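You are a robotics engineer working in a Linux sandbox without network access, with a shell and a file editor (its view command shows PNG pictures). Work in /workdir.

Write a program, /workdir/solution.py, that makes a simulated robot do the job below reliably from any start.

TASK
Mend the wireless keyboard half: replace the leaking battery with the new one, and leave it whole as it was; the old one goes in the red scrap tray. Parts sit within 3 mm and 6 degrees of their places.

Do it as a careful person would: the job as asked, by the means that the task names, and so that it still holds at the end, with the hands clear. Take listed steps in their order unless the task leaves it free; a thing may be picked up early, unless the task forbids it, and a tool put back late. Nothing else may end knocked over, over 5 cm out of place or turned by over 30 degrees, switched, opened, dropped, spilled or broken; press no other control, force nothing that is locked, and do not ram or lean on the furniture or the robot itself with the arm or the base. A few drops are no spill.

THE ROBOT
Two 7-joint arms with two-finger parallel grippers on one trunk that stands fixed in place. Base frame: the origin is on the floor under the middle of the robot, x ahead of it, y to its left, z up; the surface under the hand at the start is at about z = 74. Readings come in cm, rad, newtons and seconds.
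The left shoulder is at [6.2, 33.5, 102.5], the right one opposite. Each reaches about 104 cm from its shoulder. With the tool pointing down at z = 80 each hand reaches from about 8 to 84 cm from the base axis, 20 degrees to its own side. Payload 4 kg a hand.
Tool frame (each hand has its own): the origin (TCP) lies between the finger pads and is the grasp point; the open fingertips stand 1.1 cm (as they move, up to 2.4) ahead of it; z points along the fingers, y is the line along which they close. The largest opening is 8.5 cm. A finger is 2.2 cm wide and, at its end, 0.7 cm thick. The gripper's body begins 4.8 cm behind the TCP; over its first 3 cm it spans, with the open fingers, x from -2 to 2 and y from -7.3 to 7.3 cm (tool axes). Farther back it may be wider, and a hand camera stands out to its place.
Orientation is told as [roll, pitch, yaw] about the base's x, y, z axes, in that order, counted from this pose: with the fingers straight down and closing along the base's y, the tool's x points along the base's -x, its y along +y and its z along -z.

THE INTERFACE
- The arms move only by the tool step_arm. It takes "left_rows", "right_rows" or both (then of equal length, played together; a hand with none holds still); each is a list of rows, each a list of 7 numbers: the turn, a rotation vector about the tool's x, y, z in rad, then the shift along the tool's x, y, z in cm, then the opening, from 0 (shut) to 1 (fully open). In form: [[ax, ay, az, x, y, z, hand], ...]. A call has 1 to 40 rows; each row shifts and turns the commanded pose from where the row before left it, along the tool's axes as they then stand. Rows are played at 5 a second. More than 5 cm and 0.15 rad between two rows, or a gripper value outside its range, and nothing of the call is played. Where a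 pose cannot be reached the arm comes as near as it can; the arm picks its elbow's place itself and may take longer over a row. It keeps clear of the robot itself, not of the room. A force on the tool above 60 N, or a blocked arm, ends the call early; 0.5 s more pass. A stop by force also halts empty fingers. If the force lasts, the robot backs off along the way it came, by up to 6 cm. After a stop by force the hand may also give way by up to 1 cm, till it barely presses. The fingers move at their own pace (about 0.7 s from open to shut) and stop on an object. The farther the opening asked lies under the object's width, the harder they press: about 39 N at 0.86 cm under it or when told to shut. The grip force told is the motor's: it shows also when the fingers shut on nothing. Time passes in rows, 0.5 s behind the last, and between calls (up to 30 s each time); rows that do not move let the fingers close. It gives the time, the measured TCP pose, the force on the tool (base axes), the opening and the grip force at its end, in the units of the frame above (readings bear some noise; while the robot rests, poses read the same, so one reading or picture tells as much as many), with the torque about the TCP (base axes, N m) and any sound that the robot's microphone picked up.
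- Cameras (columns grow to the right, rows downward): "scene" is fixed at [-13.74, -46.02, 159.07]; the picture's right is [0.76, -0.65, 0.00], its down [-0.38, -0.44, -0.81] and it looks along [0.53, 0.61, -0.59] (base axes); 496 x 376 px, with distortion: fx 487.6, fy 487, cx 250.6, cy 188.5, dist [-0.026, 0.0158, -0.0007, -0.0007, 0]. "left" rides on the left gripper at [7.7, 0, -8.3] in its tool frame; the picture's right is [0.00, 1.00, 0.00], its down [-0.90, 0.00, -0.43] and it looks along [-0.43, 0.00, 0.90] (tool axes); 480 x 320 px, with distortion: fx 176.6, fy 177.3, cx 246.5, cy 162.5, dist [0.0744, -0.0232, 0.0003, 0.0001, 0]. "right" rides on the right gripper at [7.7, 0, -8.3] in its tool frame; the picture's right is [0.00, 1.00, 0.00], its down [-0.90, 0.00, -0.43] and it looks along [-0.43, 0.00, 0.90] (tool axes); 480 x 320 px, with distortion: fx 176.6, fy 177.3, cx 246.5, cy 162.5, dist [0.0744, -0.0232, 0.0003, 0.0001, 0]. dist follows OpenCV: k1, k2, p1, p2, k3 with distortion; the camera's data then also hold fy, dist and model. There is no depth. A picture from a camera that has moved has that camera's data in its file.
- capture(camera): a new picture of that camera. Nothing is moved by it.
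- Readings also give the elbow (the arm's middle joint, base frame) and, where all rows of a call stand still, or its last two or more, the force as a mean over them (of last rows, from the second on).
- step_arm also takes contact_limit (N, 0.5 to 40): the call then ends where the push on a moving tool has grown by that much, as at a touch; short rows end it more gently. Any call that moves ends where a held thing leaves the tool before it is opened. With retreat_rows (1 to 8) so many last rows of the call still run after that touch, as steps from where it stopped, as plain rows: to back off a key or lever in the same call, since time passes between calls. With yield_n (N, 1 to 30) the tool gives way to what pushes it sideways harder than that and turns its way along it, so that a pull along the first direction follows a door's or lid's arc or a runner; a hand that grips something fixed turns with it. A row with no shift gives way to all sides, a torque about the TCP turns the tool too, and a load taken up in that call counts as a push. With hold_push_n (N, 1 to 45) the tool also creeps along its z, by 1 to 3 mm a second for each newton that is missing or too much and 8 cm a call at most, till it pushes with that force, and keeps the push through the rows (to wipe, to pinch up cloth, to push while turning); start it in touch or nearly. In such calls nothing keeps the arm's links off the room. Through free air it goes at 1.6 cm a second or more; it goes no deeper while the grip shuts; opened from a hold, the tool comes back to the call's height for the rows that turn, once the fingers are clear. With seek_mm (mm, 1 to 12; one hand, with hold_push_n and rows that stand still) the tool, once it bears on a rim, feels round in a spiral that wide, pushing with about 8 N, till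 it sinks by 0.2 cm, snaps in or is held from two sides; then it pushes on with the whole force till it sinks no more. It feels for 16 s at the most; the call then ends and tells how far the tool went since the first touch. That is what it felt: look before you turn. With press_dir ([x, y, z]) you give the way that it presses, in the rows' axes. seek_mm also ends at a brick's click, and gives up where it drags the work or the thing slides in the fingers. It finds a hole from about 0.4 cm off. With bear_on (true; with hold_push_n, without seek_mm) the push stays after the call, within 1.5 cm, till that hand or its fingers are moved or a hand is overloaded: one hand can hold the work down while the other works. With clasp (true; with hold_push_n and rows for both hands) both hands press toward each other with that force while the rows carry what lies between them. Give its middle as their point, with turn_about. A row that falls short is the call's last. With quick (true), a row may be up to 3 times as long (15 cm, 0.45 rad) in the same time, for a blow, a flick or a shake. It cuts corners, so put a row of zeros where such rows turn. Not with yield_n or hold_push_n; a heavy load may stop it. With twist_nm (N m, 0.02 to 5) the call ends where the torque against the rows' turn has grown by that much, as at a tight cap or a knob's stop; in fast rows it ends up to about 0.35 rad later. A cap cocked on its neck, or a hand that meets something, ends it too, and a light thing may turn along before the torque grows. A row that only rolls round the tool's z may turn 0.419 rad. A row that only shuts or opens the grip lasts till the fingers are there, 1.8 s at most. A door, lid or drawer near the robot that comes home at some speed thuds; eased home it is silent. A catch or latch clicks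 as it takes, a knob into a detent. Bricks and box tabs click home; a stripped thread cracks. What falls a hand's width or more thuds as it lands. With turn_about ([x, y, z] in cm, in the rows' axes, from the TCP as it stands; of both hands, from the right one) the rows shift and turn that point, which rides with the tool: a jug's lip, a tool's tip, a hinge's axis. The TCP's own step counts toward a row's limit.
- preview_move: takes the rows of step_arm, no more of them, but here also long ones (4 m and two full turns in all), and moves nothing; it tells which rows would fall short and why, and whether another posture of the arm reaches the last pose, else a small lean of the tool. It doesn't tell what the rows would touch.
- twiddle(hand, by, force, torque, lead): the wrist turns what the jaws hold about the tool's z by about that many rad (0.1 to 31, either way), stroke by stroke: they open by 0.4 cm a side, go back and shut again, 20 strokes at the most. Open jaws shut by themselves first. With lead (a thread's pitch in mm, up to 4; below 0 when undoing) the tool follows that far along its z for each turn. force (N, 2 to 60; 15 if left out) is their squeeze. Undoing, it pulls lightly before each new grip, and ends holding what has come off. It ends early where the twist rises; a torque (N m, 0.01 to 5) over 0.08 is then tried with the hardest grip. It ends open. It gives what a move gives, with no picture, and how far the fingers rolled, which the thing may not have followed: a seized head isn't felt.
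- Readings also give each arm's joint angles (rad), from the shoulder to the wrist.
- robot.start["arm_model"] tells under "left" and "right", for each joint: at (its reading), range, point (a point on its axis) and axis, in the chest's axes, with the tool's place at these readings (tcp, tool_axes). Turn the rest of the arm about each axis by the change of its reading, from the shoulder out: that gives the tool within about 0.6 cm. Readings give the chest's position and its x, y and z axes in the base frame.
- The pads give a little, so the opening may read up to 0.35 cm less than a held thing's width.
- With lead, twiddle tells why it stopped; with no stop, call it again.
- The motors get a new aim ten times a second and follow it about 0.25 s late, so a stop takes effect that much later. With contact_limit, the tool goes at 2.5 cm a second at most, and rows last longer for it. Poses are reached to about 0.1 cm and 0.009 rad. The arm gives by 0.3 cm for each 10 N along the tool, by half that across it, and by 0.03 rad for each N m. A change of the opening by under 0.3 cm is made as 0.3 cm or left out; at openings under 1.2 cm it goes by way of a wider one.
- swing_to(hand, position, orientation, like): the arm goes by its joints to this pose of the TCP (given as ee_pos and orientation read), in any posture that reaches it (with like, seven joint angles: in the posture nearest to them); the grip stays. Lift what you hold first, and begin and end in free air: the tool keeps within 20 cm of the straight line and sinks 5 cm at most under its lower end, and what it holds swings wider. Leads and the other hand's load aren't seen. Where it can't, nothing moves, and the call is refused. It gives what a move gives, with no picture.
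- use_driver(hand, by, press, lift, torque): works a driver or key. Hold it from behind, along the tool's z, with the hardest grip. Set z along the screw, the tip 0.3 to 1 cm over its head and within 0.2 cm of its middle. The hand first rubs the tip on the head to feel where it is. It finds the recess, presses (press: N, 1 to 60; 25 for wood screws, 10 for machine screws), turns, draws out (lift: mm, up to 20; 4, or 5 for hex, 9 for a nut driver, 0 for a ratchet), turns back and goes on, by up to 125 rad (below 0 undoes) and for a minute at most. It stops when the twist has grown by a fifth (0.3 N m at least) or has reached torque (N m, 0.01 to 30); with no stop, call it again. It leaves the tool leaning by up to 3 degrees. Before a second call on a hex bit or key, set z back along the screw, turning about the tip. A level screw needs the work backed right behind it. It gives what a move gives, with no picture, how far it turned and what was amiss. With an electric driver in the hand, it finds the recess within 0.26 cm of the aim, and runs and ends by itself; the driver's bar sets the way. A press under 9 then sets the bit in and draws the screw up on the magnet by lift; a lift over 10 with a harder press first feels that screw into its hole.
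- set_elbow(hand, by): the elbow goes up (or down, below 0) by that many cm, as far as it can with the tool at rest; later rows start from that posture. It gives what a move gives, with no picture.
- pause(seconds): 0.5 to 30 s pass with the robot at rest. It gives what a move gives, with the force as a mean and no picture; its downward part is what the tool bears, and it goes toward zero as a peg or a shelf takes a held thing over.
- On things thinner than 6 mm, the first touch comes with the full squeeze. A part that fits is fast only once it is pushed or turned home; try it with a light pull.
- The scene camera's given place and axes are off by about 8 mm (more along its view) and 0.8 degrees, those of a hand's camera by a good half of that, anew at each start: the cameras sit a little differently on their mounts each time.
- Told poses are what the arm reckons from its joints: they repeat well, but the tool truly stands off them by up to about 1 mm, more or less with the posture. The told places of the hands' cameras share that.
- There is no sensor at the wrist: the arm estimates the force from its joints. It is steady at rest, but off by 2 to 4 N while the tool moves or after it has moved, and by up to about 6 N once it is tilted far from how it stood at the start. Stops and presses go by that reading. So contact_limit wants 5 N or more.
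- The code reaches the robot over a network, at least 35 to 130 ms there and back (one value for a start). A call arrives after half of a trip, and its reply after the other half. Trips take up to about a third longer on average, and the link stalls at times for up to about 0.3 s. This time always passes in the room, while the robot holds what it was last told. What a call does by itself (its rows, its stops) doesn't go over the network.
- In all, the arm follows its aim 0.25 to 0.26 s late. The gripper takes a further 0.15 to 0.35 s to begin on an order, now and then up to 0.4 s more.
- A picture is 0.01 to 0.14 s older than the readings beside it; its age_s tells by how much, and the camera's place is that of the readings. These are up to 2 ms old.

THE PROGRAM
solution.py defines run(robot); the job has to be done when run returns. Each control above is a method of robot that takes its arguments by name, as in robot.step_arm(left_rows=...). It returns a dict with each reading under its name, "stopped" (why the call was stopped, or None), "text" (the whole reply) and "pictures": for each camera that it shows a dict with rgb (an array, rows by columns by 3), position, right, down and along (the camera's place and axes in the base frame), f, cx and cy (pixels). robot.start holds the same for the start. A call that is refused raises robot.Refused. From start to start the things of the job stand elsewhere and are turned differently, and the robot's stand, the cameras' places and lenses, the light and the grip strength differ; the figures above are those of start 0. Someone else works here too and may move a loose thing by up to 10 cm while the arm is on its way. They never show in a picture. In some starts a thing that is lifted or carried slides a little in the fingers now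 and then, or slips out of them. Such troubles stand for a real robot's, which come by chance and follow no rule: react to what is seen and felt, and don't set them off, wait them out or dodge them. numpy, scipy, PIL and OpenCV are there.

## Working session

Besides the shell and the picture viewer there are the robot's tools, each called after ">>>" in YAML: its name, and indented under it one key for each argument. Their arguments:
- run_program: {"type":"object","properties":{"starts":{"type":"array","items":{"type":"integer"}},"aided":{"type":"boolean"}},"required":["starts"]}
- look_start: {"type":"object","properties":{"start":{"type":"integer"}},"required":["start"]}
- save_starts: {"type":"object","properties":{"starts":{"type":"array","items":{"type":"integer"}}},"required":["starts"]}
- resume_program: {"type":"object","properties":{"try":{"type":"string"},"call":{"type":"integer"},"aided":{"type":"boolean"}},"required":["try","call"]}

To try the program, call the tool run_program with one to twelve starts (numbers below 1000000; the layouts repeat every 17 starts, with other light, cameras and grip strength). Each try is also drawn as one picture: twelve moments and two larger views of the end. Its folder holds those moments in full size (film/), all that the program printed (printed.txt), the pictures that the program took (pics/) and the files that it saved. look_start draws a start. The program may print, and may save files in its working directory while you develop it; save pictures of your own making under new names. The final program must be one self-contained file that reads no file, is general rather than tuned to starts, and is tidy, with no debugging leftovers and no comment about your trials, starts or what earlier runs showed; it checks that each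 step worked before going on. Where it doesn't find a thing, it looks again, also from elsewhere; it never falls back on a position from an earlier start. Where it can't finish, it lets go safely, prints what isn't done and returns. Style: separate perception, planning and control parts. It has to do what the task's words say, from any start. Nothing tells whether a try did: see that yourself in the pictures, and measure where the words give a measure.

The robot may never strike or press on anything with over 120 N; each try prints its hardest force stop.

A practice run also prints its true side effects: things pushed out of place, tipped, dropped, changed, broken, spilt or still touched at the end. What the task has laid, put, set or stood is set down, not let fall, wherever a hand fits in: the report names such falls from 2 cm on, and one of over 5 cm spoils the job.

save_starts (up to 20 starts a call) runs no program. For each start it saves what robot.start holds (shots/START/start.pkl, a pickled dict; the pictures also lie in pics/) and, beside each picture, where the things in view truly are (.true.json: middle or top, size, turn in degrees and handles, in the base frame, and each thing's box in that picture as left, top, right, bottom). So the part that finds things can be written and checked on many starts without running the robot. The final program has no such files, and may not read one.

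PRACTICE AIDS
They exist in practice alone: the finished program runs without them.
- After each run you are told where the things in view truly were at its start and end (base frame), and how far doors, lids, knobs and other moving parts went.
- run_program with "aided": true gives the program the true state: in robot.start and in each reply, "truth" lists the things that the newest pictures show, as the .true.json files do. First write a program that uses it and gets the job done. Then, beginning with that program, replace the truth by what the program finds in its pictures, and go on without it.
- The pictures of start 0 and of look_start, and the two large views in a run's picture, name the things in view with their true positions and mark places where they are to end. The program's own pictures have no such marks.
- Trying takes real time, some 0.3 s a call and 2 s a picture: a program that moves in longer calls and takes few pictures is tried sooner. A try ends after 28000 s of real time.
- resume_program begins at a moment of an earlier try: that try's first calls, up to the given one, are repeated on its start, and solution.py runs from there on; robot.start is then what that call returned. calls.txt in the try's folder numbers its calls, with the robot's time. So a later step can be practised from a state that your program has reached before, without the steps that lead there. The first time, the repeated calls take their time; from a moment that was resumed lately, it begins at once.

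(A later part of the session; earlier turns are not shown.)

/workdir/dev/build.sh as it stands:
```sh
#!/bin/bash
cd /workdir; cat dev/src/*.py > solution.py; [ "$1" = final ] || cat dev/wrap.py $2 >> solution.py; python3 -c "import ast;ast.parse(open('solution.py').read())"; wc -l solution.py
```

```bash
cd /workdir; cat dev/src/40_planning.py
```

```text
# =============================================================================
# Planning
# =============================================================================

ELBOW_SWIVEL = 0.55      # the elbow leans this far to the right, away from the wall
WALL_MARGIN = 1.0
THING_MARGIN = 0.1
FINGER_GAP = 0.65        # between each pad and a part before the fingers shut
HOVER_HEIGHT = 6.0       # of the empty fingertips over the table
LEANS = np.radians([0, 12, -12, 24, -24, 35, -35, 45, -45, 55, -55])


class Chain:
    """The kinematics of one arm."""

    def __init__(self, start, hand):
        model = start["arm_model"][hand]
        chest = pose(start["chest position"])
        chest[:3, :3] = np.transpose(start["chest axes"])
        tool = pose(model["tcp"])
        tool[:3, :3] = np.transpose(model["tool_axes"])
        self.tool = chest @ tool
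        self.at, self.limits = np.array(model["at"]), np.array(model["range"])
        self.points, self.axes = apply(chest, model["point"]), model["axis"] @ chest[:3, :3].T
        self.shoulder = self.points[1]
        self.wrist = apply(inv(self.tool), self.points[5])
        self.length = norm(self.points[3] - self.points[1]) + norm(self.points[5] - self.points[3])

    def forward(self, joints):
        """The tool's pose, and a point on and the axis of each joint."""
        turns = pose(turn=self.axes * (joints - self.at)[:, None])
        turns[:, :3, 3] = self.points - np.einsum("nij,nj->ni", turns[:, :3, :3], self.points)
        links = np.array(list(itertools.accumulate(turns, np.matmul)))
        return (links[-1] @ self.tool, np.einsum("nij,nj->ni", links[:, :3, :3], self.points) + links[:, :3, 3],
                np.einsum("nij,nj->ni", links[:, :3, :3], self.axes))

    def stretch(self, tool):
        """From the shoulder to the wrist."""
        return apply(tool, self.wrist) - self.shoulder

    def posture(self, tool, seed):
        """Joint angles for a tool pose with the elbow leaning away from the wall, or None."""
        stretch = self.stretch(tool)
        if norm(stretch) > self.length:
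            return None
        right = np.cross(stretch, UP)
        normal = Rotation.from_rotvec(ELBOW_SWIVEL * stretch / norm(stretch)).apply(right / norm(right))
        joints = np.array(seed, float)
        for _ in range(60):
            reached, points, axes = self.forward(joints)
            miss = np.r_[(tool - reached)[:3, 3] / 30, reached[:3, :3] @ offset(reached, tool)[3:],
                         (points[1] - points[3]) @ normal / 30]
            if joints[1] < -0.05:
                joints[:3] = joints[0] + np.pi, -joints[1], joints[2] + np.pi
                continue
            if norm(miss) < 2e-3:
                return wrapped(joints)
            slope = np.c_[np.cross(axes, reached[:3, 3] - points) / 30, axes,
                          np.cross(axes, points[3] - points) @ normal / 30 * (np.arange(7) < 3)].T
            change = np.linalg.solve(slope.T @ slope + 1e-4 * np.eye(7), slope.T @ miss)
            joints += change * min(1, 0.4 / abs(change).max())
            joints[3] = max(joints[3], 0.2)
        return None

    def bearing(self, point):
        return np.arctan2(point[1] - self.shoulder[1], point[0] - self.shoulder[0])

    def facing(self, joints, goal):
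        """This posture, turned about the first joint till the hand lies in the direction of a pose."""
        turn = self.bearing(goal[:3, 3]) - self.bearing(self.forward(joints)[0][:3, 3])
        return np.r_[joints[0] + turn * self.axes[0, 2], joints[1:]]

    def leeway(self, joints):
        """The least angle by which any joint stays inside its range."""
        return min((joints - self.limits[:, 0]).min(), (self.limits[:, 1] - joints).min())


class Grasp(NamedTuple):
    hold: np.ndarray         # the tool's pose in the part's axes
    span: float
    lean: float
    across: bool             # fingers at the long sides, the only way that fits the keyboard

    @property
    def opening(self):
        return min(self.span + 2 * FINGER_GAP, FULL_OPENING) if self.span else 0.0


def grasp_at(span, height, quarter, lean):
    """Fingertips that come down to a height over a part's foot, leaning about the line they close along."""
    tips = pose((-min(abs(lean) * 2, 0.7) * np.sign(lean), 0, height + PAD_HALF_WIDTH * abs(np.sin(lean))), (0, lean, 0))
    hold = yawed(quarter * np.pi / 2) @ tips @ pose(fingertip(span) * UP) @ FINGERS_DOWN
    return Grasp(hold, span, abs(lean), quarter % 2 == 1)


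def grasps(part):
    return [grasp_at(part.size[1 - quarter % 2], part.grip, quarter, lean) for lean in LEANS for quarter in range(4)]


def between(start, goal, turn, step):
    """Tool poses up to the goal, at most a step apart; turn is the whole change of yaw."""
    (lean, yaw), (last_lean, _) = lean_and_yaw(start @ FINGERS_DOWN), lean_and_yaw(goal @ FINGERS_DOWN)
    shift = (goal - start)[:3, 3]
    count = int(max(norm(shift) / step, (abs(turn) + norm(last_lean - lean)) / 0.14)) + 1
    return [pose(start[:3, 3] + share * shift, lean + share * (last_lean - lean)) @ yawed(yaw + share * turn) @ FINGERS_DOWN
            for share in np.arange(1, count + 1) / count]


def yaw_change(start, goal):
    return wrapped(lean_and_yaw(goal @ FINGERS_DOWN)[1] - lean_and_yaw(start @ FINGERS_DOWN)[1])


def hand_room(bench, tool, width):
    """Distance of the hand and the wrist from the wall and the leaflets."""
    return bench.room(apply(tool, hand_points(width, np.inf))).min()


def resting_pose(bench, chain, tool):
    """Where the idle hand waits: swung outward about its shoulder as far as there is room."""
    outward = np.sign(chain.shoulder[1])
    for angle in (0.9, 0.7, 0.5, 0.3):
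        swung = pose(chain.shoulder, outward * angle * UP) @ pose(-chain.shoulder) @ tool
        if hand_room(bench, swung, FULL_OPENING) > 6:
            return swung
    return tool


class Planner:
    """Chooses views, grasps, places and routes for the working arm."""

    def __init__(self, world, arm):
        self.world, self.arm, self.chain = world, arm, arm.chain

    def finger_room(self, tool, widths, part):
        """Distance of the hand from the table and from all things but this part."""
        points = apply(tool, np.vstack([hand_points(width, 0.6) for width in widths]))
        return self.world.gap(points[points[:, 2] < self.world.bench.level + 8], part).min(initial=np.inf)

    def reaches(self, tool, leeway=0.3):
        if norm(self.chain.stretch(tool)) > self.chain.length - 3 * leeway:
            return False
        joints = self.chain.posture(tool, self.arm.joints)
        return joints is not None and self.chain.leeway(joints) > leeway

    def allows(self, part, place, grasp, slack=0.0):
        """Whether the hand can hold a part so at this place, open there and rise from there."""
        tool = place @ grasp.hold
        return (hand_room(self.world.bench, tool, grasp.opening) > WALL_MARGIN - slack
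                and self.finger_room(tool, (grasp.span + 0.3, grasp.opening), part) > THING_MARGIN - slack
                and all(self.reaches(each, 0.3 - slack / 3) for each in (tool, self.hover(tool))))

    def hover(self, tool):
        """The pose straight over this one at which the empty hand passes over everything."""
        tips = apply(tool, [(side * PAD_HALF_WIDTH, 0, fingertip(0)) for side in (-1, 1)])
        return raised(tool, self.world.bench.level + HOVER_HEIGHT - tips[:, 2].min())

    def carrying_height(self, part):
        """Height of a carried part's foot: just over the tallest of the other things."""
        tops = [place[2, 3] + shape.size[2] for shape, place in self.world.places.items() if shape is not part]
        return max(tops) + 0.9

    def turn_to(self, goal):
        """The change of yaw to a pose, the way round that the last joint's range permits."""
        turn = yaw_change(self.arm.aim, goal)
        joints = self.chain.posture(goal, self.arm.joints)
        if joints is None:
            raise Setback("a pose is out of reach")
        roll = (joints[6] - self.arm.joints[6]) * np.sign(self.chain.forward(joints)[2][6, 2])
        return roll + wrapped(turn - roll)

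    def route(self, goal, step):
        """Poses from the hand to a goal; it steps away from wall and leaflets where it needs room to turn."""
        bench, start, turn = self.world.bench, self.arm.aim, self.turn_to(goal)
        direct = between(start, goal, turn, step)
        room = [hand_room(bench, tool, self.arm.width) for tool in [start] + direct]
        if min(room) > min(room[0], room[-1], 2 * WALL_MARGIN) - 0.2:
            return direct

        def in_the_open(tool):
            spot = np.minimum(apply(inv(bench.frame), tool[:3, 3]), (bench.depth - 6, -13, np.inf))
            return pose(apply(bench.frame, spot) - tool[:3, 3]) @ tool

        first, second = in_the_open(start), in_the_open(goal)
        return between(start, first, 0, step) + between(first, second, turn, step) + between(second, goal, 0, step)

    def view(self, point, height, turn, least_lean=0.0):
        """A pose from which the hand camera sees a point; turn is from the middle of the wrist's range."""
        for lean in least_lean + np.array([0, 0.2, -0.2, 0.4, -0.4, -0.6, 0.6, -0.8]):
            tool = (pose(point, self.chain.bearing(point) * UP) @ pose(turn=(0, -lean, 0))
                    @ yawed(np.pi + turn) @ pose((2.5, 0, height)) @ FINGERS_DOWN)
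            if hand_room(self.world.bench, tool, FULL_OPENING) > 3 and self.reaches(tool):
                return tool
        return None

    def first_swings(self):
        """Postures by which the arm comes out from the wall and to a first view over the bench."""
        bench, chain = self.world.bench, self.chain
        view = self.view(bench.over(0.75, 0), 22, -1.5)
        if view is None:
            raise Unfinished("the bench is out of reach")
        postures = [chain.facing(self.arm.joints, view), chain.posture(view, self.arm.joints)]
        if postures[0][1] < 0:
            # The shoulder is bent the other way; it changes over with the upper arm upright.
            upright = np.mean(postures, axis=0)
            upright[[1, 4, 5]] = 0, 0, np.pi - upright[3]
            postures.insert(1, chain.facing(upright, view))
        sweep = np.linspace(postures[:-1], postures[1:], 15).reshape(-1, 7)
        if min(hand_room(bench, chain.forward(joints)[0], FULL_OPENING) for joints in sweep) < 2:
            raise Unfinished("the arm has no room over the bench")
        return postures

    def calibration_views(self):
        middle = self.world.places[KEYBOARD][:3, 3]
        views = (self.view(middle, 12.5, turn, lean) for turn, lean in ((-1.6, 0), (-0.5, 0.4), (0.5, 0), (1.6, 0.2)))
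        return [view for view in views if view is not None]

    def search_views(self, shape):
        """Poses from which to look for a thing, those near its last place first."""
        bench = self.world.bench
        last = self.world.places[shape][:3, 3] if shape in self.world.places else bench.over(0.5, 0)
        spots = sorted((bench.over(along, 0) for along in (0.3, 0.55, 0.8, 1.05)), key=lambda spot: norm(spot - last))
        views = (self.view(spot, height, turn) for height, turns in ((19, (-1.5, 0.3)), (12, (1.6, -0.8)))
                 for spot in spots for turn in turns)
        return (view for view in views if view is not None)

    def berths(self, part, host):
        """The poses at which a part is rightly in the keyboard or in the tray."""
        if host is KEYBOARD:
            return [self.world.seat(part)]
        if host is TRAY:
            return [self.world.places[TRAY] @ pose(TRAY_FLOOR * UP, quarter * np.pi / 2 * UP) for quarter in range(4)]
        return []

    def berth(self, part, host, grasp, slack=0.0):
        """The berth that this grasp can serve with the least turn, or None."""
        usable = [place for place in self.berths(part, host) if grasp.across and self.allows(part, place, grasp, slack)]
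        return min(usable, key=lambda place: abs(self.turn_to(place @ grasp.hold)), default=None)

    def final_grasps(self, part, host):
        """The most upright grasps with which a part can be put into its host."""
        for _, alike in itertools.groupby(grasps(part), key=lambda grasp: grasp.lean):
            usable = [grasp for grasp in alike if self.berth(part, host, grasp) is not None]
            if usable:
                return usable
        raise Unfinished(f"the hand cannot get the {part.name} to the {host.name}")

    def grasp(self, part, host):
        """How to take a part up, and whether it can go into its host so or needs another grip first."""
        place, bench = self.world.places[part], self.world.bench

        def cost(grasp):
            pads = apply(place @ grasp.hold, [(x, side * (grasp.opening / 2 + y), fingertip(grasp.span))
                                              for side in (-1, 1) for x in (-1, 0, 1) for y in (0, 0.7, 1.4)])
            unseen = np.mean(~bench.bare[bench.cells(pads)]) * (place[2, 3] < bench.level + 0.2)
            return grasp.lean + 0.1 * (not grasp.across) + unseen + 0.03 * abs(self.turn_to(place @ grasp.hold))

        choices = [(self.final_grasps(part, host), True, 0.0)] if host else []
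        for candidates, final, slack in choices + [(grasps(part), False, 0.0), (grasps(part), False, 0.4)]:
            usable = [grasp for grasp in candidates if (grasp.across or part not in self.world.hosts)
                      and self.allows(part, place, grasp, slack)]
            if usable:
                return min(usable, key=cost), final
        raise Setback(f"there is no room to grip the {part.name}")

    def press(self, part):
        """How to set the shut fingers on a part that lies on its seat."""
        for lean in LEANS:
            usable = [grasp for grasp in (grasp_at(0.0, part.size[2], quarter, lean) for quarter in (1, 3))
                      if self.allows(part, self.world.seat(part), grasp)]
            if usable:
                return min(usable, key=lambda grasp: abs(self.turn_to(self.world.seat(part) @ grasp.hold)))
        raise Setback(f"there is no room to press on the {part.name}")

    def free_radius(self, part, spots):
        """How far bare mat reaches round each spot if this part is left out."""
        bench = self.world.bench
        free = bench.bare
        for shape, place in self.world.places.items():
            reach = np.array(shape.size[:2]) / 2 + (1.0 if shape in PARTS else 0.0)
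            under = (abs(apply(inv(self.world.levelled(place)), bench.grid)[..., :2]) < reach).all(axis=-1)
            free &= ~under | (shape is part)
        radius = cv2.distanceTransform(np.uint8(free), cv2.DIST_L2, 5) * bench.PITCH
        return radius[bench.cells(spots)]

    def parking(self, part, grasp, host):
        """A free place on the mat from which the part can later go on to its host."""
        bench, now = self.world.bench, self.world.places[part]
        local = np.array([(x, y, 0) for x in np.arange(5, bench.depth - 3.5) for y in np.arange(-CELL_WIDTH - 10, -7)])
        spots = apply(bench.frame, local)
        spare = self.free_radius(part, spots) - self.parking_radius(part)
        cost = (norm(spots - now[:3, 3], axis=1) + norm(spots - self.berths(part, host)[0][:3, 3], axis=1)
                + 8 * np.maximum(1.5 - spare, 0) + 4 * np.maximum(8 - local[:, 0], 0)
                + 3 * np.maximum(5 - CELL_WIDTH - local[:, 1], 0))
        options = []
        for turn, later in itertools.product(np.radians(np.arange(-150, 181, 30)), self.final_grasps(part, host)):
            turned = yawed(lean_and_yaw(now)[1] + turn)
            stretch = np.max([norm(spots + self.chain.stretch(turned @ each.hold), axis=1) for each in (grasp, later)], axis=0)
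            options += [(cost[index] + 4 * abs(turn), index, turned, later)
                        for index in np.flatnonzero((spare > 0) & (stretch < self.chain.length - 2))]
        for _, index, turned, later in sorted(options, key=lambda option: option[0])[:2000]:
            place = pose(spots[index]) @ turned
            if self.allows(part, place, grasp, 0.4) and self.allows(part, place, later, -0.15):
                return place
        raise Setback(f"there is no free place for the {part.name}")

    @staticmethod
    def parking_radius(part):
        return max(norm(part.size[:2]) / 2, part.size[0] / 2 + FINGER_GAP + 1.4)
```

```bash
cd /workdir; cat dev/src/50_control.py dev/src/60_job.py
```

```text
# =============================================================================
# Control
# =============================================================================

TOUCH_FORCE = 6.0
CLICK_FORCE = 32.0       # the hardest push used to click a part home
COMPLIANCE = np.array([0.015, 0.015, 0.03])   # cm that the arm gives for each newton


class Dropped(Setback):
    """The held part left the fingers."""


class Arm:
    """Moves one arm, works its gripper and takes its pictures."""

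    def __init__(self, robot, hand):
        self.robot, self.hand = robot, hand
        self.chain = Chain(robot.start, hand)
        self.gains = white_balance(robot.start["pictures"][hand]["rgb"])
        self.mount = np.eye(4)
        self.opening = FULL_OPENING
        self.load = 0.0          # width of what the fingers hold
        self.clicked = False
        self._note(robot.start)

    def _note(self, reply, aim=None):
        """Take in a reply. Rows count from the commanded pose, so that is averaged over the landings."""
        self.tool = pose(reply[f"{self.hand}_ee_pos"],
                         Rotation.from_euler("xyz", reply[f"{self.hand}_orientation"]).as_rotvec()) @ FINGERS_DOWN
        self.joints = np.array(reply[f"{self.hand}_joint angles"])
        self.width = reply[f"{self.hand}_width"]
        self.force = np.array(reply[f"{self.hand}_ft_force"])
        sounds = " ".join(line for line in reply["text"].splitlines() if "heard" in line)
        if "snap" in sounds or "pop" in sounds:
            self.clicked = sounds.rfind("snap") > sounds.rfind("pop")
        if aim is None or reply["stopped"] or not near(aim, self.tool, 0.18, 0.02):
            self.aim, self.landings = self.tool, 1
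        else:
            self.landings = min(self.landings + 1, 5)
            error = offset(aim, self.tool) / self.landings
            self.aim = aim @ pose(error[:3], error[3:])
        if self.load and (self.width < self.load - 0.7 or "left the tool" in (reply["stopped"] or "")):
            self.load = 0.0
            raise Dropped("a part slipped out of the fingers")
        return reply["stopped"]

    def _play(self, poses, **options):
        steps = [offset(before, after) for before, after in zip([self.aim] + poses, poses)]
        rows = [np.r_[step[3:], step[:3], self.opening / FULL_OPENING].tolist() for step in steps]
        return self._note(self.robot.step_arm(**{f"{self.hand}_rows": rows}, **options), poses[-1])

    def follow(self, poses):
        """Go along a route in short legs, and between them put the elbow back where it has drifted."""
        for leg in np.array_split(poses, (len(poses) + 5) // 6):
            stopped = self._play(list(leg))
            if stopped:
                raise Setback(stopped)
            wanted = self.chain.posture(self.tool, self.joints)
            if wanted is not None:
                drift = self.chain.forward(wanted)[1][3] - self.chain.forward(self.joints)[1][3]
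                if norm(drift) > 3 and abs(drift[2]) > 1:
                    self._note(self.robot.set_elbow(hand=self.hand, by=float(drift[2])), self.aim)

    def move(self, goal, step=1.0, guarded=True):
        """Go straight to a pose nearby. Returns whether the hand met something on the way."""
        step = max(step, norm((goal - self.aim)[:3, 3]) / 39)
        options = {"contact_limit": TOUCH_FORCE} if guarded else {}
        return bool(self._play(between(self.aim, goal, yaw_change(self.aim, goal), step), **options))

    def align(self, goal):
        """Go to a pose close by, again and again till the hand lands squarely on it."""
        for _ in range(5):
            if self.move(goal) or norm((goal - self.tool)[:2, 3]) < 0.03:
                break

    def rise(self, by, step=1.0):
        self.move(raised(self.aim, by), step, guarded=False)

    def swing(self, joints):
        """Go to a posture through free air."""
        goal = self.chain.forward(joints)[0]
        orientation = Rotation.from_matrix((goal @ FINGERS_DOWN)[:3, :3]).as_euler("xyz")
        stopped = self._note(self.robot.swing_to(hand=self.hand, position=goal[:3, 3].tolist(),
                                                 orientation=orientation.tolist(), like=joints.tolist()))
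        if stopped:
            raise Setback(stopped)

    def set_opening(self, width):
        if width != self.opening:
            self.opening = width
            self._play([self.aim] * 3)

    def feel_in(self):
        """Feel round under a light push till the held part sinks into its seat."""
        rows = {f"{self.hand}_rows": [[0.0] * 7] * 3}
        self._note(self.robot.step_arm(**rows, hold_push_n=10, seek_mm=2, press_dir=(-self.tool[2, :3]).tolist()))

    def push_home(self, unloaded):
        """Push down a little harder each time till the part clicks; unloaded is the force read in free air."""
        for _ in range(9):
            if self.clicked or (self.force - unloaded)[2] > CLICK_FORCE:
                break
            self.move(raised(self.aim, -5 * COMPLIANCE[2]), guarded=False)

    def ease_off(self, unloaded):
        """Take nearly all the push off what the hand bears on."""
        load = self.force - unloaded
        if norm(load) > 4:
            self.move(pose(load * (1 - 2 / norm(load)) * COMPLIANCE) @ self.aim, guarded=False)

    def look(self):
        data = self.robot.capture(camera=self.hand)["pictures"][self.hand]
        fingers = [box + np.float32([[-0.1], [0.1]]) for box in finger_boxes(self.width + 0.2)]
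        return Picture(data, self.gains, self.mount, Solid(self.tool, fingers))


# =============================================================================
# The job
# =============================================================================

ATTEMPTS = 10

# What is to be done, the part, and where it goes (None: aside, on the mat).
STEPS = (("take the guard off", GUARD, None),
         ("take the controller board off", BOARD, None),
         ("put the leaking battery in the scrap tray", OLD_BATTERY, TRAY),
         ("put the new battery in", NEW_BATTERY, KEYBOARD),
         ("click the controller board back on", BOARD, KEYBOARD),
         ("click the guard back on", GUARD, KEYBOARD))


class Job:
    """Carries the steps out, checks each and takes it up again after a setback."""

    def __init__(self, robot):
        self.world = World(self.first_look(robot))
        middle = self.world.bench.over(0.55, 0)
        self.arm, self.idle = sorted((Arm(robot, "left"), Arm(robot, "right")),
                                     key=lambda arm: norm(arm.chain.shoulder - middle))
        self.planner = Planner(self.world, self.arm)
        self.held = self.grasp = self.first_hold = None
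        self.final = False       # whether the present grasp can take the part all the way

    # ---- Looking ------------------------------------------------------------

    @staticmethod
    def first_look(robot):
        """A rough bench from the pictures of the start or, failing that, from new ones."""
        def bench(shots):
            return Bench([Picture(shot, white_balance(shot["rgb"])) for shot in shots], TOLD_LEVEL)

        try:
            return bench(robot.start["pictures"].values())
        except Setback:
            return bench(robot.capture(camera=name)["pictures"][name] for name in ("scene", "left", "right"))

    def get_ready(self):
        """Clear the idle arm away, calibrate the hand camera on the keyboard and survey the bench."""
        arm, world, bench = self.arm, self.world, self.world.bench
        self.idle.move(resting_pose(bench, self.idle.chain, self.idle.tool), step=4, guarded=False)
        for posture in self.planner.first_swings():
            arm.swing(posture)
        for attempt in range(3):
            self.find(KEYBOARD)
            pictures, sightings = [], []
            overview = self.picture
            for view in self.planner.calibration_views():
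                self.travel(view)
                if self.sees(KEYBOARD):
                    pictures.append(self.picture)
                    sightings.append(world.places[KEYBOARD])
            try:
                arm.mount, keyboard = calibrate(pictures, sightings)
                break
            except Setback:
                continue
        else:
            raise Unfinished("the hand camera could not be calibrated")
        pictures.append(overview)
        for picture in pictures:
            picture.mount = arm.mount
        world.bench = Bench(pictures, keyboard[2, 3])
        world.record(KEYBOARD, world.levelled(keyboard))
        for shape in (TRAY, NEW_BATTERY):
            if not any(world.locate(picture, shape) for picture in reversed(pictures)):
                self.find(shape)

    def sees(self, shape):
        """Take a picture, find a thing in it and check on the others."""
        self.picture = self.arm.look()
        if self.held:
            self.measure_hold()
        found = shape is None or self.world.locate(self.picture, shape)
        self.world.review(self.picture, shape, self.held)
        return found

    def find(self, shape):
        """Look for a thing from here, then from other places."""
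        if self.sees(shape):
            return
        for view in self.planner.search_views(shape):
            self.travel(view)
            if self.sees(shape):
                return
            if shape in PARTS:
                self.world.tumbled.add(shape)
        raise Unfinished(f"the {shape.name} is nowhere to be seen")

    def measure_hold(self):
        """See how the held part sits in the fingers now."""
        part, tool = self.held, self.arm.tool
        place = follow_held(self.picture, part, tool @ inv(self.grasp.hold), tool @ inv(self.first_hold),
                            0 if self.grasp.across else 1, self.world.solids(part))
        if place is not None:
            self.grasp = self.grasp._replace(hold=inv(place) @ tool)
        self.world.places[part] = tool @ inv(self.grasp.hold)

    # ---- Handling -----------------------------------------------------------

    def travel(self, goal):
        """Rise clear of the things on the bench, then go to a pose that is clear of them too."""
        arm = self.arm
        if self.held:
            short = self.planner.carrying_height(self.held) - (arm.tool @ inv(self.grasp.hold))[2, 3]
        else:
            short = (self.planner.hover(arm.tool) - arm.tool)[2, 3]
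        if short > 0.25:
            arm.rise(short)
        arm.follow(self.planner.route(goal, step=3))

    def pick(self, part, host):
        """Grip a part and lift it clear."""
        arm, world, planner = self.arm, self.world, self.planner
        landmark = world.hosts.get(part, part)
        for approach in range(5):
            grasp, final = planner.grasp(part, host)
            hover = planner.hover(world.places[part] @ grasp.hold)
            if approach and near(arm.tool, hover, 0.8, 0.1):
                break
            self.travel(hover)
            arm.set_opening(grasp.opening)
            self.find(landmark)
        else:
            raise Setback(f"the {part.name} does not stay where it is seen")

        seen = world.places[part]
        if arm.move(seen @ pose((part.size[2] - part.grip + 0.5) * UP) @ grasp.hold):
            raise Setback(f"the hand met something over the {part.name}")
        if not self.sees(landmark) or not near(seen, world.places[part], 0.5, 0.15):
            raise Setback(f"the {part.name} has moved")
        goal = world.places[part] @ grasp.hold
        if arm.move(goal, step=0.3) and not near(arm.tool, goal, 0.25, 0.1):
            raise Setback(f"the fingers met something beside the {part.name}")
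        arm.set_opening(0.0)
        if abs(arm.width - grasp.span) > 0.45:
            arm.set_opening(grasp.opening)
            raise Setback(f"the fingers did not shut on the {part.name}")

        self.held, self.final, arm.load = part, final, arm.width
        self.first_hold = inv(world.places[part]) @ arm.tool
        self.grasp = grasp._replace(hold=self.first_hold)
        world.tumbled.discard(part)
        world.hosts.pop(part, None)
        arm.rise(max(planner.carrying_height(part) - world.places[part][2, 3], 1.0), step=0.5)
        self.sees(None)

    def carry(self, host):
        """Bring the held part over its berth or, where this grasp cannot serve that, over free mat.

        Returns the place and the thing that it lies in.
        """
        part, world, planner = self.held, self.world, self.planner
        for _ in range(5):
            place = planner.berth(part, host, self.grasp, slack=0.4) if self.final else None
            under = None if place is None else host
            if under is None:
                place = planner.parking(part, self.grasp, host or KEYBOARD)
            over = raised(place, planner.carrying_height(part) - place[2, 3]) @ self.grasp.hold
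            self.travel(over)
            self.find(under)
            if under is None and planner.free_radius(part, place[:3, 3]) > planner.parking_radius(part) - 0.6:
                return place, None
            for berth in planner.berths(part, under):
                if near(berth, place, 0.6, 0.1) and near(self.arm.tool, over, 0.6, 0.1):
                    return berth, under
        raise Setback(f"the place for the {part.name} does not stay where it is seen")

    def put(self, host):
        """Set the held part down by touch and let go of it."""
        part, arm, world = self.held, self.arm, self.world
        place, under = self.carry(host)
        arm.clicked = False
        if arm.move(raised(place, 0.8) @ self.grasp.hold, step=0.4):
            self.sees(None)
            raise Setback(f"the {part.name} met something on its way down")
        unloaded = arm.force
        if under is KEYBOARD:
            place = self.insert(unloaded)
        else:
            arm.move(raised(place, -0.5) @ self.grasp.hold, step=0.12)
        arm.ease_off(unloaded)
        self.let_go(place)

    def insert(self, unloaded):
        """Lower the held part from just over its seat into it, feeling for the way if it catches."""
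        part, arm, world = self.held, self.arm, self.world

        def misfit():
            if not self.sees(KEYBOARD):
                raise Setback("the keyboard is not under the hand")
            apart = offset(world.seat(part), world.places[part])
            if norm(apart[:2]) > 0.5:
                raise Setback(f"the {part.name} is not over its seat")
            return apart

        misfit()
        for by_feel in (False, False, False, True, True):
            arm.align(raised(world.seat(part), 0.6) @ self.grasp.hold)
            arm.move(raised(world.seat(part), -0.5) @ self.grasp.hold, step=0.1)
            if by_feel:
                arm.feel_in()
                arm.ease_off(unloaded)
            if arm.clicked or misfit()[2] < 0.17 + 0.13 * part.clicks:
                break
        else:
            raise Setback(f"the {part.name} did not go into its seat")
        if part.clicks:
            arm.push_home(unloaded)
        return world.seat(part)

    def let_go(self, place):
        part, self.held, self.arm.load = self.held, None, 0.0
        self.world.places[part] = place
        self.arm.set_opening(self.grasp.opening)
        self.arm.rise(part.size[2] - part.grip + 0.8)

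    def press(self, part):
        """Click a part that lies on its seat home with the shut fingers."""
        arm = self.arm
        hold = self.planner.press(part).hold
        self.travel(self.planner.hover(self.world.seat(part) @ hold))
        self.find(KEYBOARD)
        goal = self.world.seat(part) @ hold
        self.travel(self.planner.hover(goal))
        arm.set_opening(0.0)
        unloaded = arm.force
        if arm.move(raised(goal, -0.5), step=0.15) and near(arm.tool, goal, 0.35, 0.1):
            arm.push_home(unloaded)
        arm.rise(2.5)
        arm.set_opening(part.size[0] + 2 * FINGER_GAP)

    def arrived(self, part, host):
        """Look whether a part that has left the hand is where it belongs, and fast if it has to click."""
        world = self.world
        self.find(part)
        if host and not world.locate(self.picture, host):
            self.find(host)
        if not world.lies_in(part, host):
            if not world.lies_in(part, None):
                world.tumbled.add(part)
            return False
        if host is KEYBOARD and part.clicks and not self.arm.clicked:
            self.press(part)
            world.tumbled.add(part)
            return self.arm.clicked and self.arrived(part, host)
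        if host:
            world.hosts[part] = host
        return True

    def bring(self, part, host):
        """Get a part into its host, or aside, whatever happens to it on the way."""
        trouble, self.grasp = None, None
        for _ in range(ATTEMPTS):
            try:
                if not self.held:
                    if self.grasp and self.arrived(part, host):
                        return
                    self.pick(part, host)
                self.put(host)
                trouble = f"the {part.name} did not end in its place"
            except Dropped as drop:
                trouble = drop
                self.note_drop()
            except Setback as setback:
                trouble = setback
        raise Unfinished(trouble)

    def note_drop(self):
        """Take a part that has slipped out to lie anyhow under the hand, and rise to see it."""
        part, self.held = self.held, None
        self.world.tumbled.add(part)
        self.world.places[part] = self.world.levelled(self.arm.tool @ inv(self.grasp.hold))
        self.arm.clicked = False
        self.arm.rise(3)

    def withdraw(self):
        """Set down whatever is still held and take the hand away."""
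        arm = self.arm
        try:
            if self.held:
                self.final = False
                self.put(None)
        except (Setback, Unfinished):
            if self.held:
                arm.move(raised(arm.tool, self.world.bench.level - arm.tool[2, 3]), step=0.2)
                self.let_go(arm.tool @ inv(self.grasp.hold))
        arm.rise(max(self.world.bench.level + 16 - arm.tool[2, 3], 0), step=2)


def run(robot):
    job, remaining = None, list(STEPS)
    try:
        job = Job(robot)
        job.get_ready()
        while remaining:
            job.bring(*remaining[0][1:])
            remaining.pop(0)
        print("The battery is replaced and the keyboard is whole.")
    except (Setback, Unfinished, robot.Refused) as reason:
        print(f"Stopped: {reason}. Not done: {'; '.join(step[0] for step in remaining)}.")
    if job:
        job.withdraw()
```

```bash
cd /workdir; cat dev/wrap.py; echo ------; cat dev/inject.py; echo -----; cat dev/sum.sh dev/lg.sh dev/ed.py; dev/build.sh
```

```text
# ---------------------------------------------------------------- dev wrapper
import pickle as _pk, sys as _sys, traceback as _tb, time as _time
np.set_printoptions(precision=2, suppress=True, linewidth=200)
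_NAMES={'wireless keyboard half':KEYBOARD,'new battery':NEW_BATTERY,'red scrap tray':TRAY,'controller guard':GUARD,'controller board':BOARD,'leaking battery':OLD_BATTERY}
_SHORT={KEYBOARD:'kb',NEW_BATTERY:'new',TRAY:'tray',GUARD:'guard',BOARD:'board',OLD_BATTERY:'old',None:'-'}
class _S: pass
def _log(*a):
    _S.f.write(f'{_S.n:3d} {_S.t:5.0f} '+' '.join(str(x) for x in a)+'\n'); _S.f.flush()
def _tp(t): return pose([*t['centre'][:2],t['foot_top_z'][0]],np.radians(t['yaw'])*UP)
def _err(sh,place):
    if sh not in _S.truth: return np.r_[place[:3,3],np.degrees(lean_and_yaw(place)[0][:2]),np.degrees(lean_and_yaw(place)[1])]
    o=offset(_tp(_S.truth[sh]),place); o[5]=wrapped(o[5]*sh.symmetry)/sh.symmetry; o[3:]=np.degrees(o[3:]); o[:3]=(apply(place,sh.size[2]/2*UP)-_S.truth[sh]['centre'])@_tp(_S.truth[sh])[:3,:3]; return f"err {o} tilt {_S.truth[sh]['tilt']}"
class _Proxy:
    def __init__(s,r): s.r=r; s.start=r.start; s.Refused=r.Refused; s.note(r.start)
    def note(s,rep):
        for t in rep.get('truth') or []:
            if isinstance(t,dict) and 'centre' in t and t['name'] in _NAMES:
                sh=_NAMES[t['name']]; o=_S.truth.get(sh)
                if o and _S.job and sh is not _S.job.held and norm(np.subtract(t['centre'],o['centre']))>0.45: _log('!! MOVED',_SHORT[sh],o['centre'],o['yaw'],'->',t['centre'],t['yaw'],t['tilt'])
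                _S.truth[sh]=t
    def __getattr__(s,name):
        def call(**k):
            _S.n+=1; rep=getattr(s.r,name)(**k); s.note(rep); _S.t=rep.get('t',_S.t)
            if name=='capture': _S.data=rep['pictures'][k['camera']]; return rep
            h=k.get('hand') or ('left' if 'left_rows' in k else 'right')
            fr=[f.name for f in _tb.extract_stack()[:-1] if not f.name.startswith('_')][-3:]
            ex=[x[:120] for x in rep['text'].split('\n') if not x.startswith(('left_','right_','chest','t:','stopped','left joints allow','right joints allow'))]
            q=np.array(rep[h+'_joint angles'])
            _log('    ',name[:9],'/'.join(fr),rep[h+'_ee_pos'],round(np.degrees(rep[h+'_orientation'][2])),'F',rep[h+'_ft_force'],'w',rep[h+'_width'],'q5,7',q[[4,6]],(rep['stopped'] or '')[:70],ex or '')
            return rep
        return call
def _hook(cls,name):
    def deco(f):
        old=getattr(cls,name)
        def _w(*a,**k): return f(old,*a,**k)
        setattr(cls,name,_w)
    return deco
@_hook(Arm,'look')
def _a(old,s):
    p=old(s); j=_S.job
    _pk.dump(dict(_S.data,gains=s.gains,mount=s.mount,hand=tuple(p.hand[0][:2]),width=s.width,first=j.first_hold,hold=j.grasp and j.grasp.hold,across=j.grasp and j.grasp.across,truth={_SHORT[k]:v for k,v in _S.truth.items()},places={_SHORT[k]:v for k,v in j.world.places.items()},held=_SHORT[j.held],seated=[_SHORT[k] for k in j.world.lodgers(KEYBOARD)],tumbled=[_SHORT[k] for k in j.world.tumbled],level=j.world.bench.level,frame=j.world.bench.frame,depth=j.world.bench.depth),open(f'p{_S.n:03d}.pkl','wb')); return p
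@_hook(World,'locate')
def _b(old,s,p,sh,*a,**k):
    t=_time.process_time(); r=old(s,p,sh,*a,**k); _log('  see',_SHORT[sh],_err(sh,s.places[sh]) if r else 'NOT FOUND','loose'*(sh in s.tumbled),f'{_time.process_time()-t:.1f}s'); return r
@_hook(World,'lies_in')
def _c(old,s,part,host):
    r=old(s,part,host)
    if _sys._getframe(2).f_code.co_name=='locate': return r
    _log('CHECK',_SHORT[part],_SHORT[host],r,offset(s.seat(part),s.places[part]) if host is KEYBOARD else '',offset(_tp(_S.truth[KEYBOARD])@pose((5.6,0,part.seat)),_tp(_S.truth[part])) if host is KEYBOARD and part in _S.truth else '',_S.job.arm.clicked); return r
@_hook(Job,'measure_hold')
def _d(old,s):
    h=s.grasp.hold; old(s); o=offset(inv(h),inv(s.grasp.hold)); o[3:]=np.degrees(o[3:]); w=s.world
    m=offset(w.seat(s.held),w.places[s.held]); m[3:]=np.degrees(m[3:])
    _log('  hold' if abs(o).max()>1e-6 else '!! hold unmeasured',_SHORT[s.held],o,_err(s.held,w.places[s.held]) if _S.truth else '',f'seat {m}' if norm(m[:2])<1 else '','SLID'*int(norm(o[:3])>0.25))
@_hook(Job,'get_ready')
def _e(old,s):
    _S.job=s; old(s); b=s.world.bench; _log('READY',s.arm.hand,'mount',offset(np.eye(4),s.arm.mount)*[1,1,1,57,57,57],'level',round(b.level,2),b.frame[:2,3],round(np.degrees(lean_and_yaw(b.frame)[1]),1),round(b.depth,1),_err(KEYBOARD,s.world.places[KEYBOARD]))
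@_hook(Job,'bring')
def _f(old,s,part,host):
    _log('STEP',_SHORT[part],_SHORT[host]); return old(s,part,host)
@_hook(Planner,'grasp')
def _g(old,s,part,host):
    g,f=old(s,part,host); _log('  grasp',_SHORT[part],'lean',round(np.degrees(g.lean)),'across',g.across,'final',f); return g,f
def _init(s,*a): Exception.__init__(s,*a); _log('!!',type(s).__name__,*a)
Setback.__init__=_init; Unfinished.__init__=_init
_run=run
def run(robot):
    _S.f=open('log.txt','w'); _S.n=0; _S.t=0; _S.truth={}; _S.job=None
    try: _run(_Proxy(robot))
    except Exception: _log('!! CRASH',_tb.format_exc()[-1500:]); print('CRASH')
    _log('END cpu',round(_time.process_time()))
------

_dropped=set()
@_hook(Arm,'follow')
def _inj(old,s,poses):
    j=_S.job; key=(j.held,j.final)
    if s.load and key not in _dropped and len(poses)>1:
        _dropped.add(key); rng=np.random.default_rng(int(abs(s.tool[0,3])*1000)); a,b=s.aim,poses[min(len(poses),6)-1]; o=offset(a,b)*rng.uniform(.05,1)
        s.move(a@pose(o[:3],o[3:]),step=3,guarded=False); s.load=0; s.set_opening(j.grasp.opening); s.set_opening(0.0)
        raise Dropped('injected '+_SHORT[j.held])
    return old(s,poses)
-----
#!/bin/bash
# short account of the tries of one run
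for d in /workdir/runs/$1*; do echo "== ${d##*/} $(grep -c feel_in $d/log.txt) seeks $(grep -c 'insert/move' $d/log.txt) dips $(tail -1 $d/log.txt)"; grep -E "!!|SLID|CHECK.* False +(\[|False|True)" $d/log.txt | sed 's/ err \[.*SLID/ SLID/; s/  */ /g; s/, / /g' | cut -c1-${3:-125} | uniq -f2 | head -${2:-8}; done
#!/bin/bash
awk -v a=$2 -v b=$3 '$1>=a && $1<=b' /workdir/runs/$1/log.txt | grep -vE "${4:-see kb}" | sed 's/q5,7 \[[^]]*\] *//; s/step_arm //; s/stopped in row \([0-9]*\) ([a-z]* hand): the force on the tool changed.*much /TOUCH/; s/  */ /g; s/, / /g' | cut -c1-${5:-165}
def sub(f,*pairs):
    import glob
    f=glob.glob(f'/workdir/dev/src/{f}*')[0] if not f.endswith('.py') else f; s=open(f).read()
    for a,b in zip(pairs[::2],pairs[1::2]):
        if isinstance(a,tuple):
            i=s.index(a[0]); j=s.index(a[1],i); s=s[:i]+b+s[j:]
        else:
            assert s.count(a)==1,(s.count(a),a); s=s.replace(a,b)
    open(f,'w').write(s)
1554 solution.py
```

>>> run_program:
  starts: [2,3,5,6,8,16,9,12,13]
  aided: true

```text
start 2: the program ran to its end; ended at 241 s after 186 calls; force stops 0; side effects: none; picture: runs/018_start2/film.png
truly, at the start (base frame, cm): wireless keyboard half middle [52.7, 21.1, 75.5], turned -97.0 degrees; new battery middle [55.0, 40.9, 74.5], turned 10.0 degrees; controller guard middle [52.0, 15.5, 77.1], turned -97.0 degrees; red scrap tray top [60.0, 5.0, 74.4], turned -90.0 degrees; macro pad board middle [51.8, -17.0, 76.4], turned -89.0 degrees; board rest middle [56.5, -17.0, 74.7], turned -90.0 degrees; red scrap tray middle [60.0, 5.0, 75.2], turned -90.0 degrees; four-key switch plate middle [61.2, -17.0, 75.7], turned -91.0 degrees
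truly, at the end (base frame, cm): wireless keyboard half middle [52.7, 21.1, 75.5], turned -97.0 degrees; controller guard middle [52.0, 15.5, 77.1], turned -97.0 degrees; leaking battery middle [60.0, 5.1, 74.9], turned -89.0 degrees; red scrap tray top [60.0, 5.0, 74.4], turned -90.0 degrees; red scrap tray middle [60.0, 5.0, 75.2], turned -90.0 degrees; battery leaflet middle [78.4, 26.0, 87.3], turned -89.0 degrees; macro pad base middle [60.0, -37.5, 75.7], turned -90.0 degrees; macro pad board middle [51.8, -17.0, 76.4], turned -89.0 degrees; board rest middle [56.5, -17.0, 74.7], turned -90.0 degrees; four-key switch plate middle [61.2, -17.0, 75.7], turned -91.0 degrees; macro pad leaflet middle [78.7, -35.5, 87.3], turned -90.0 degrees
The battery is replaced and the keyboard is whole.

start 3: the program ran to its end; ended at 239 s after 188 calls; force stops 0; side effects: none; picture: runs/018_start3/film.png
truly, at the start (base frame, cm): wireless keyboard half middle [49.3, 27.0, 75.5], turned -60.0 degrees; new battery middle [55.4, 45.9, 74.5], turned 100.0 degrees; controller guard middle [52.1, 22.1, 77.1], turned -60.0 degrees; red scrap tray top [55.0, 10.0, 74.4], turned -90.0 degrees; macro pad board middle [46.8, -12.0, 76.4], turned -89.0 degrees; board rest middle [51.5, -12.0, 74.7], turned -90.0 degrees; four-key switch plate middle [56.2, -12.0, 75.7], turned -91.0 degrees; red scrap tray middle [55.0, 10.0, 75.2], turned -90.0 degrees; battery leaflet middle [71.1, 30.7, 87.3], turned -91.0 degrees
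truly, at the end (base frame, cm): wireless keyboard half middle [49.3, 26.9, 75.5], turned -60.0 degrees; controller guard middle [52.1, 22.1, 77.1], turned -60.0 degrees; leaking battery middle [54.9, 10.2, 74.9], turned -90.0 degrees; red scrap tray top [55.0, 10.0, 74.4], turned -90.0 degrees; red scrap tray middle [55.0, 10.0, 75.2], turned -90.0 degrees; battery leaflet middle [71.1, 30.7, 87.3], turned -91.0 degrees; macro pad base middle [55.0, -32.5, 75.7], turned -90.0 degrees; macro pad leaflet middle [73.7, -30.5, 87.3], turned -90.0 degrees; macro pad board middle [46.8, -12.0, 76.4], turned -89.0 degrees; four-key switch plate middle [56.2, -12.0, 75.7], turned -91.0 degrees; board rest middle [51.5, -12.0, 74.7], turned -90.0 degrees
The battery is replaced and the keyboard is whole.

start 5: the program ran to its end; ended at 303 s after 234 calls; force stops 0; side effects: none; picture: runs/018_start5/film.png
truly, at the start (base frame, cm): wireless keyboard half middle [73.5, -9.3, 75.5], turned -143.0 degrees; new battery middle [88.2, -10.7, 74.5], turned 175.0 degrees; controller guard middle [69.0, -12.7, 77.1], turned -143.0 degrees; red scrap tray top [74.7, -26.9, 74.4], turned 40.0 degrees; macro pad board middle [49.4, -38.0, 76.4], turned -134.0 degrees; board rest middle [52.7, -41.4, 74.7], turned -135.0 degrees; four-key switch plate middle [56.0, -44.7, 75.7], turned -136.0 degrees; macro pad base middle [40.7, -58.3, 75.7], turned -135.0 degrees; macro pad leaflet middle [55.3, -70.1, 87.3], turned -135.0 degrees; red scrap tray middle [74.7, -26.9, 75.2], turned 40.0 degrees
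truly, at the end (base frame, cm): wireless keyboard half middle [73.5, -9.3, 75.5], turned -143.0 degrees; new battery middle [69.1, -12.8, 76.2], turned -143.0 degrees; controller guard middle [69.0, -12.7, 77.1], turned -143.0 degrees; leaking battery middle [74.7, -27.0, 74.9], turned -140.0 degrees; red scrap tray top [74.7, -26.9, 74.4], turned 40.0 degrees; red scrap tray middle [74.7, -26.9, 75.2], turned 40.0 degrees; battery leaflet middle [95.9, -28.7, 87.3], turned -135.0 degrees; macro pad board middle [49.4, -38.0, 76.4], turned -134.0 degrees; board rest middle [52.7, -41.4, 74.7], turned -135.0 degrees; four-key switch plate middle [56.0, -44.7, 75.7], turned -136.0 degrees
The battery is replaced and the keyboard is whole.

start 6: the program ran to its end; ended at 279 s after 203 calls; force stops 0; side effects: none; picture: runs/018_start6/film.png
truly, at the start (base frame, cm): wireless keyboard half middle [57.8, 22.8, 75.5], turned -67.0 degrees; new battery middle [61.7, 40.9, 74.5], turned 75.0 degrees; controller guard middle [60.0, 17.6, 77.1], turned -67.0 degrees; red scrap tray top [60.0, 5.0, 74.4], turned -90.0 degrees; battery leaflet middle [78.1, 22.8, 87.3], turned -90.0 degrees; macro pad board middle [51.8, -17.0, 76.4], turned -89.0 degrees; red scrap tray middle [60.0, 5.0, 75.2], turned -90.0 degrees; board rest middle [56.5, -17.0, 74.7], turned -90.0 degrees; four-key switch plate middle [61.2, -17.0, 75.7], turned -91.0 degrees
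truly, at the end (base frame, cm): wireless keyboard half middle [57.8, 22.8, 75.5], turned -67.0 degrees; controller guard middle [60.0, 17.6, 77.1], turned -67.0 degrees; leaking battery middle [59.9, 5.3, 74.9], turned -91.0 degrees; red scrap tray top [60.0, 5.0, 74.4], turned -90.0 degrees; battery leaflet middle [78.1, 22.8, 87.3], turned -90.0 degrees; red scrap tray middle [60.0, 5.0, 75.2], turned -90.0 degrees; macro pad base middle [60.0, -37.5, 75.7], turned -90.0 degrees; four-key switch plate middle [61.2, -17.0, 75.7], turned -91.0 degrees; macro pad leaflet middle [78.7, -35.5, 87.3], turned -90.0 degrees; board rest middle [56.5, -17.0, 74.7], turned -90.0 degrees; macro pad board middle [51.8, -17.0, 76.4], turned -89.0 degrees
The battery is replaced and the keyboard is whole.

start 8: the program ran to its end; ended at 240 s after 192 calls; force stops 0; side effects: none; picture: runs/018_start8/film.png
truly, at the start (base frame, cm): wireless keyboard half middle [55.0, 23.9, 75.5], turned -80.0 degrees; new battery middle [45.5, 41.6, 74.5], turned 88.0 degrees; controller guard middle [56.0, 18.4, 77.1], turned -80.0 degrees; red scrap tray top [60.0, 5.0, 74.4], turned -90.0 degrees; macro pad board middle [51.8, -17.0, 76.4], turned -89.0 degrees; board rest middle [56.5, -17.0, 74.7], turned -90.0 degrees; red scrap tray middle [60.0, 5.0, 75.2], turned -90.0 degrees; four-key switch plate middle [61.2, -17.0, 75.7], turned -91.0 degrees
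truly, at the end (base frame, cm): wireless keyboard half middle [55.0, 23.9, 75.5], turned -80.0 degrees; controller guard middle [56.0, 18.4, 77.1], turned -80.0 degrees; leaking battery middle [60.0, 5.1, 74.9], turned -90.0 degrees; red scrap tray top [60.0, 5.0, 74.4], turned -90.0 degrees; red scrap tray middle [60.0, 5.0, 75.2], turned -90.0 degrees; battery leaflet middle [78.0, 23.7, 87.3], turned -92.0 degrees; macro pad base middle [60.0, -37.5, 75.7], turned -90.0 degrees; macro pad board middle [51.8, -17.0, 76.4], turned -89.0 degrees; macro pad leaflet middle [78.7, -35.5, 87.3], turned -90.0 degrees; board rest middle [56.5, -17.0, 74.7], turned -90.0 degrees; four-key switch plate middle [61.2, -17.0, 75.7], turned -91.0 degrees
The battery is replaced and the keyboard is whole.

start 16: the program ran to its end; ended at 207 s after 163 calls; force stops 0; side effects: none; picture: runs/018_start16/film.png
truly, at the start (base frame, cm): wireless keyboard half middle [50.9, 22.1, 75.5], turned -118.0 degrees; new battery middle [53.8, 37.2, 74.5], turned -44.0 degrees; controller guard middle [48.3, 17.2, 77.1], turned -118.0 degrees; red scrap tray top [55.0, 5.0, 74.4], turned -90.0 degrees; macro pad board middle [46.8, -17.0, 76.4], turned -89.0 degrees; board rest middle [51.5, -17.0, 74.7], turned -90.0 degrees; red scrap tray middle [55.0, 5.0, 75.2], turned -90.0 degrees; four-key switch plate middle [56.2, -17.0, 75.7], turned -91.0 degrees; battery leaflet middle [71.8, 17.6, 87.3], turned -89.0 degrees
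truly, at the end (base frame, cm): wireless keyboard half middle [50.9, 22.1, 75.5], turned -118.0 degrees; controller guard middle [48.3, 17.2, 77.1], turned -118.0 degrees; leaking battery middle [55.0, 5.1, 74.9], turned -180.0 degrees; red scrap tray top [55.0, 5.0, 74.4], turned -90.0 degrees; red scrap tray middle [55.0, 5.0, 75.2], turned -90.0 degrees; battery leaflet middle [71.8, 17.6, 87.3], turned -89.0 degrees; macro pad base middle [55.0, -37.5, 75.7], turned -90.0 degrees; macro pad leaflet middle [73.7, -35.5, 87.3], turned -90.0 degrees; macro pad board middle [46.8, -17.0, 76.4], turned -89.0 degrees; board rest middle [51.5, -17.0, 74.7], turned -90.0 degrees; four-key switch plate middle [56.2, -17.0, 75.7], turned -91.0 degrees
The battery is replaced and the keyboard is whole.

start 9: the program ran to its end; ended at 233 s after 176 calls; force stops 0; side effects: none; picture: runs/018_start9/film.png
truly, at the start (base frame, cm): wireless keyboard half middle [44.7, 26.9, 75.5], turned -93.0 degrees; new battery middle [48.2, 44.5, 74.5], turned 92.0 degrees; controller guard middle [44.4, 21.3, 77.1], turned -93.0 degrees; red scrap tray top [50.0, 10.0, 74.4], turned -90.0 degrees; red scrap tray middle [50.0, 10.0, 75.2], turned -90.0 degrees; macro pad board middle [41.8, -12.0, 76.4], turned -89.0 degrees; board rest middle [46.5, -12.0, 74.7], turned -90.0 degrees; four-key switch plate middle [51.2, -12.0, 75.7], turned -91.0 degrees; battery leaflet middle [66.3, 28.4, 87.3], turned -89.0 degrees
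truly, at the end (base frame, cm): wireless keyboard half middle [44.7, 26.9, 75.5], turned -93.0 degrees; controller guard middle [44.4, 21.3, 77.1], turned -93.0 degrees; leaking battery middle [49.9, 10.3, 74.9], turned -90.0 degrees; red scrap tray top [50.0, 10.0, 74.4], turned -90.0 degrees; red scrap tray middle [50.0, 10.0, 75.2], turned -90.0 degrees; macro pad leaflet middle [68.7, -30.5, 87.3], turned -90.0 degrees; battery leaflet middle [66.3, 28.4, 87.3], turned -89.0 degrees; macro pad base middle [50.0, -32.5, 75.7], turned -90.0 degrees; four-key switch plate middle [51.2, -12.0, 75.7], turned -91.0 degrees; board rest middle [46.5, -12.0, 74.7], turned -90.0 degrees; macro pad board middle [41.8, -12.0, 76.4], turned -89.0 degrees
The battery is replaced and the keyboard is whole.

start 12: the program ran to its end; ended at 236 s after 173 calls; force stops 0; side effects: none; picture: runs/018_start12/film.png
truly, at the start (base frame, cm): wireless keyboard half middle [65.4, 33.7, 75.5], turned -100.0 degrees; new battery middle [64.0, 48.4, 74.5], turned -141.0 degrees; controller guard middle [64.5, 28.2, 77.1], turned -100.0 degrees; red scrap tray top [65.0, 15.0, 74.4], turned -90.0 degrees; macro pad board middle [56.8, -7.0, 76.4], turned -89.0 degrees; board rest middle [61.5, -7.0, 74.7], turned -90.0 degrees; four-key switch plate middle [66.2, -7.0, 75.7], turned -91.0 degrees; red scrap tray middle [65.0, 15.0, 75.2], turned -90.0 degrees
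truly, at the end (base frame, cm): wireless keyboard half middle [65.4, 33.7, 75.5], turned -100.0 degrees; controller guard middle [64.5, 28.2, 77.1], turned -100.0 degrees; leaking battery middle [64.8, 14.9, 74.9], turned -178.0 degrees; red scrap tray top [65.0, 15.0, 74.4], turned -90.0 degrees; red scrap tray middle [65.0, 15.0, 75.2], turned -90.0 degrees; battery leaflet middle [83.8, 33.0, 87.3], turned -90.0 degrees; macro pad base middle [65.0, -27.5, 75.7], turned -90.0 degrees; macro pad leaflet middle [83.7, -25.5, 87.3], turned -90.0 degrees; four-key switch plate middle [66.2, -7.0, 75.7], turned -91.0 degrees; board rest middle [61.5, -7.0, 74.7], turned -90.0 degrees; macro pad board middle [56.8, -7.0, 76.4], turned -89.0 degrees
The battery is replaced and the keyboard is whole.

start 13: the program ran to its end; ended at 269 s after 207 calls; force stops 0; side effects: none; picture: runs/018_start13/film.png
truly, at the start (base frame, cm): wireless keyboard half middle [49.8, 33.2, 75.5], turned -126.0 degrees; new battery middle [54.4, 50.4, 74.5], turned 86.0 degrees; controller guard middle [46.5, 28.7, 77.1], turned -126.0 degrees; red scrap tray top [55.0, 15.0, 74.4], turned -90.0 degrees; macro pad board middle [46.8, -7.0, 76.4], turned -89.0 degrees; board rest middle [51.5, -7.0, 74.7], turned -90.0 degrees; four-key switch plate middle [56.2, -7.0, 75.7], turned -91.0 degrees; red scrap tray middle [55.0, 15.0, 75.2], turned -90.0 degrees; macro pad base middle [55.0, -27.5, 75.7], turned -90.0 degrees; battery leaflet middle [72.2, 32.6, 87.3], turned -89.0 degrees
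truly, at the end (base frame, cm): wireless keyboard half middle [49.8, 33.2, 75.5], turned -126.0 degrees; controller guard middle [46.5, 28.7, 77.1], turned -126.0 degrees; leaking battery middle [55.1, 15.0, 74.9], turned -180.0 degrees; red scrap tray top [55.0, 15.0, 74.4], turned -90.0 degrees; red scrap tray middle [55.0, 15.0, 75.2], turned -90.0 degrees; battery leaflet middle [72.2, 32.6, 87.3], turned -89.0 degrees; macro pad base middle [55.0, -27.5, 75.7], turned -90.0 degrees; macro pad leaflet middle [73.7, -25.5, 87.3], turned -90.0 degrees; four-key switch plate middle [56.2, -7.0, 75.7], turned -91.0 degrees; macro pad board middle [46.8, -7.0, 76.4], turned -89.0 degrees; board rest middle [51.5, -7.0, 74.7], turned -90.0 degrees
The battery is replaced and the keyboard is whole.
```

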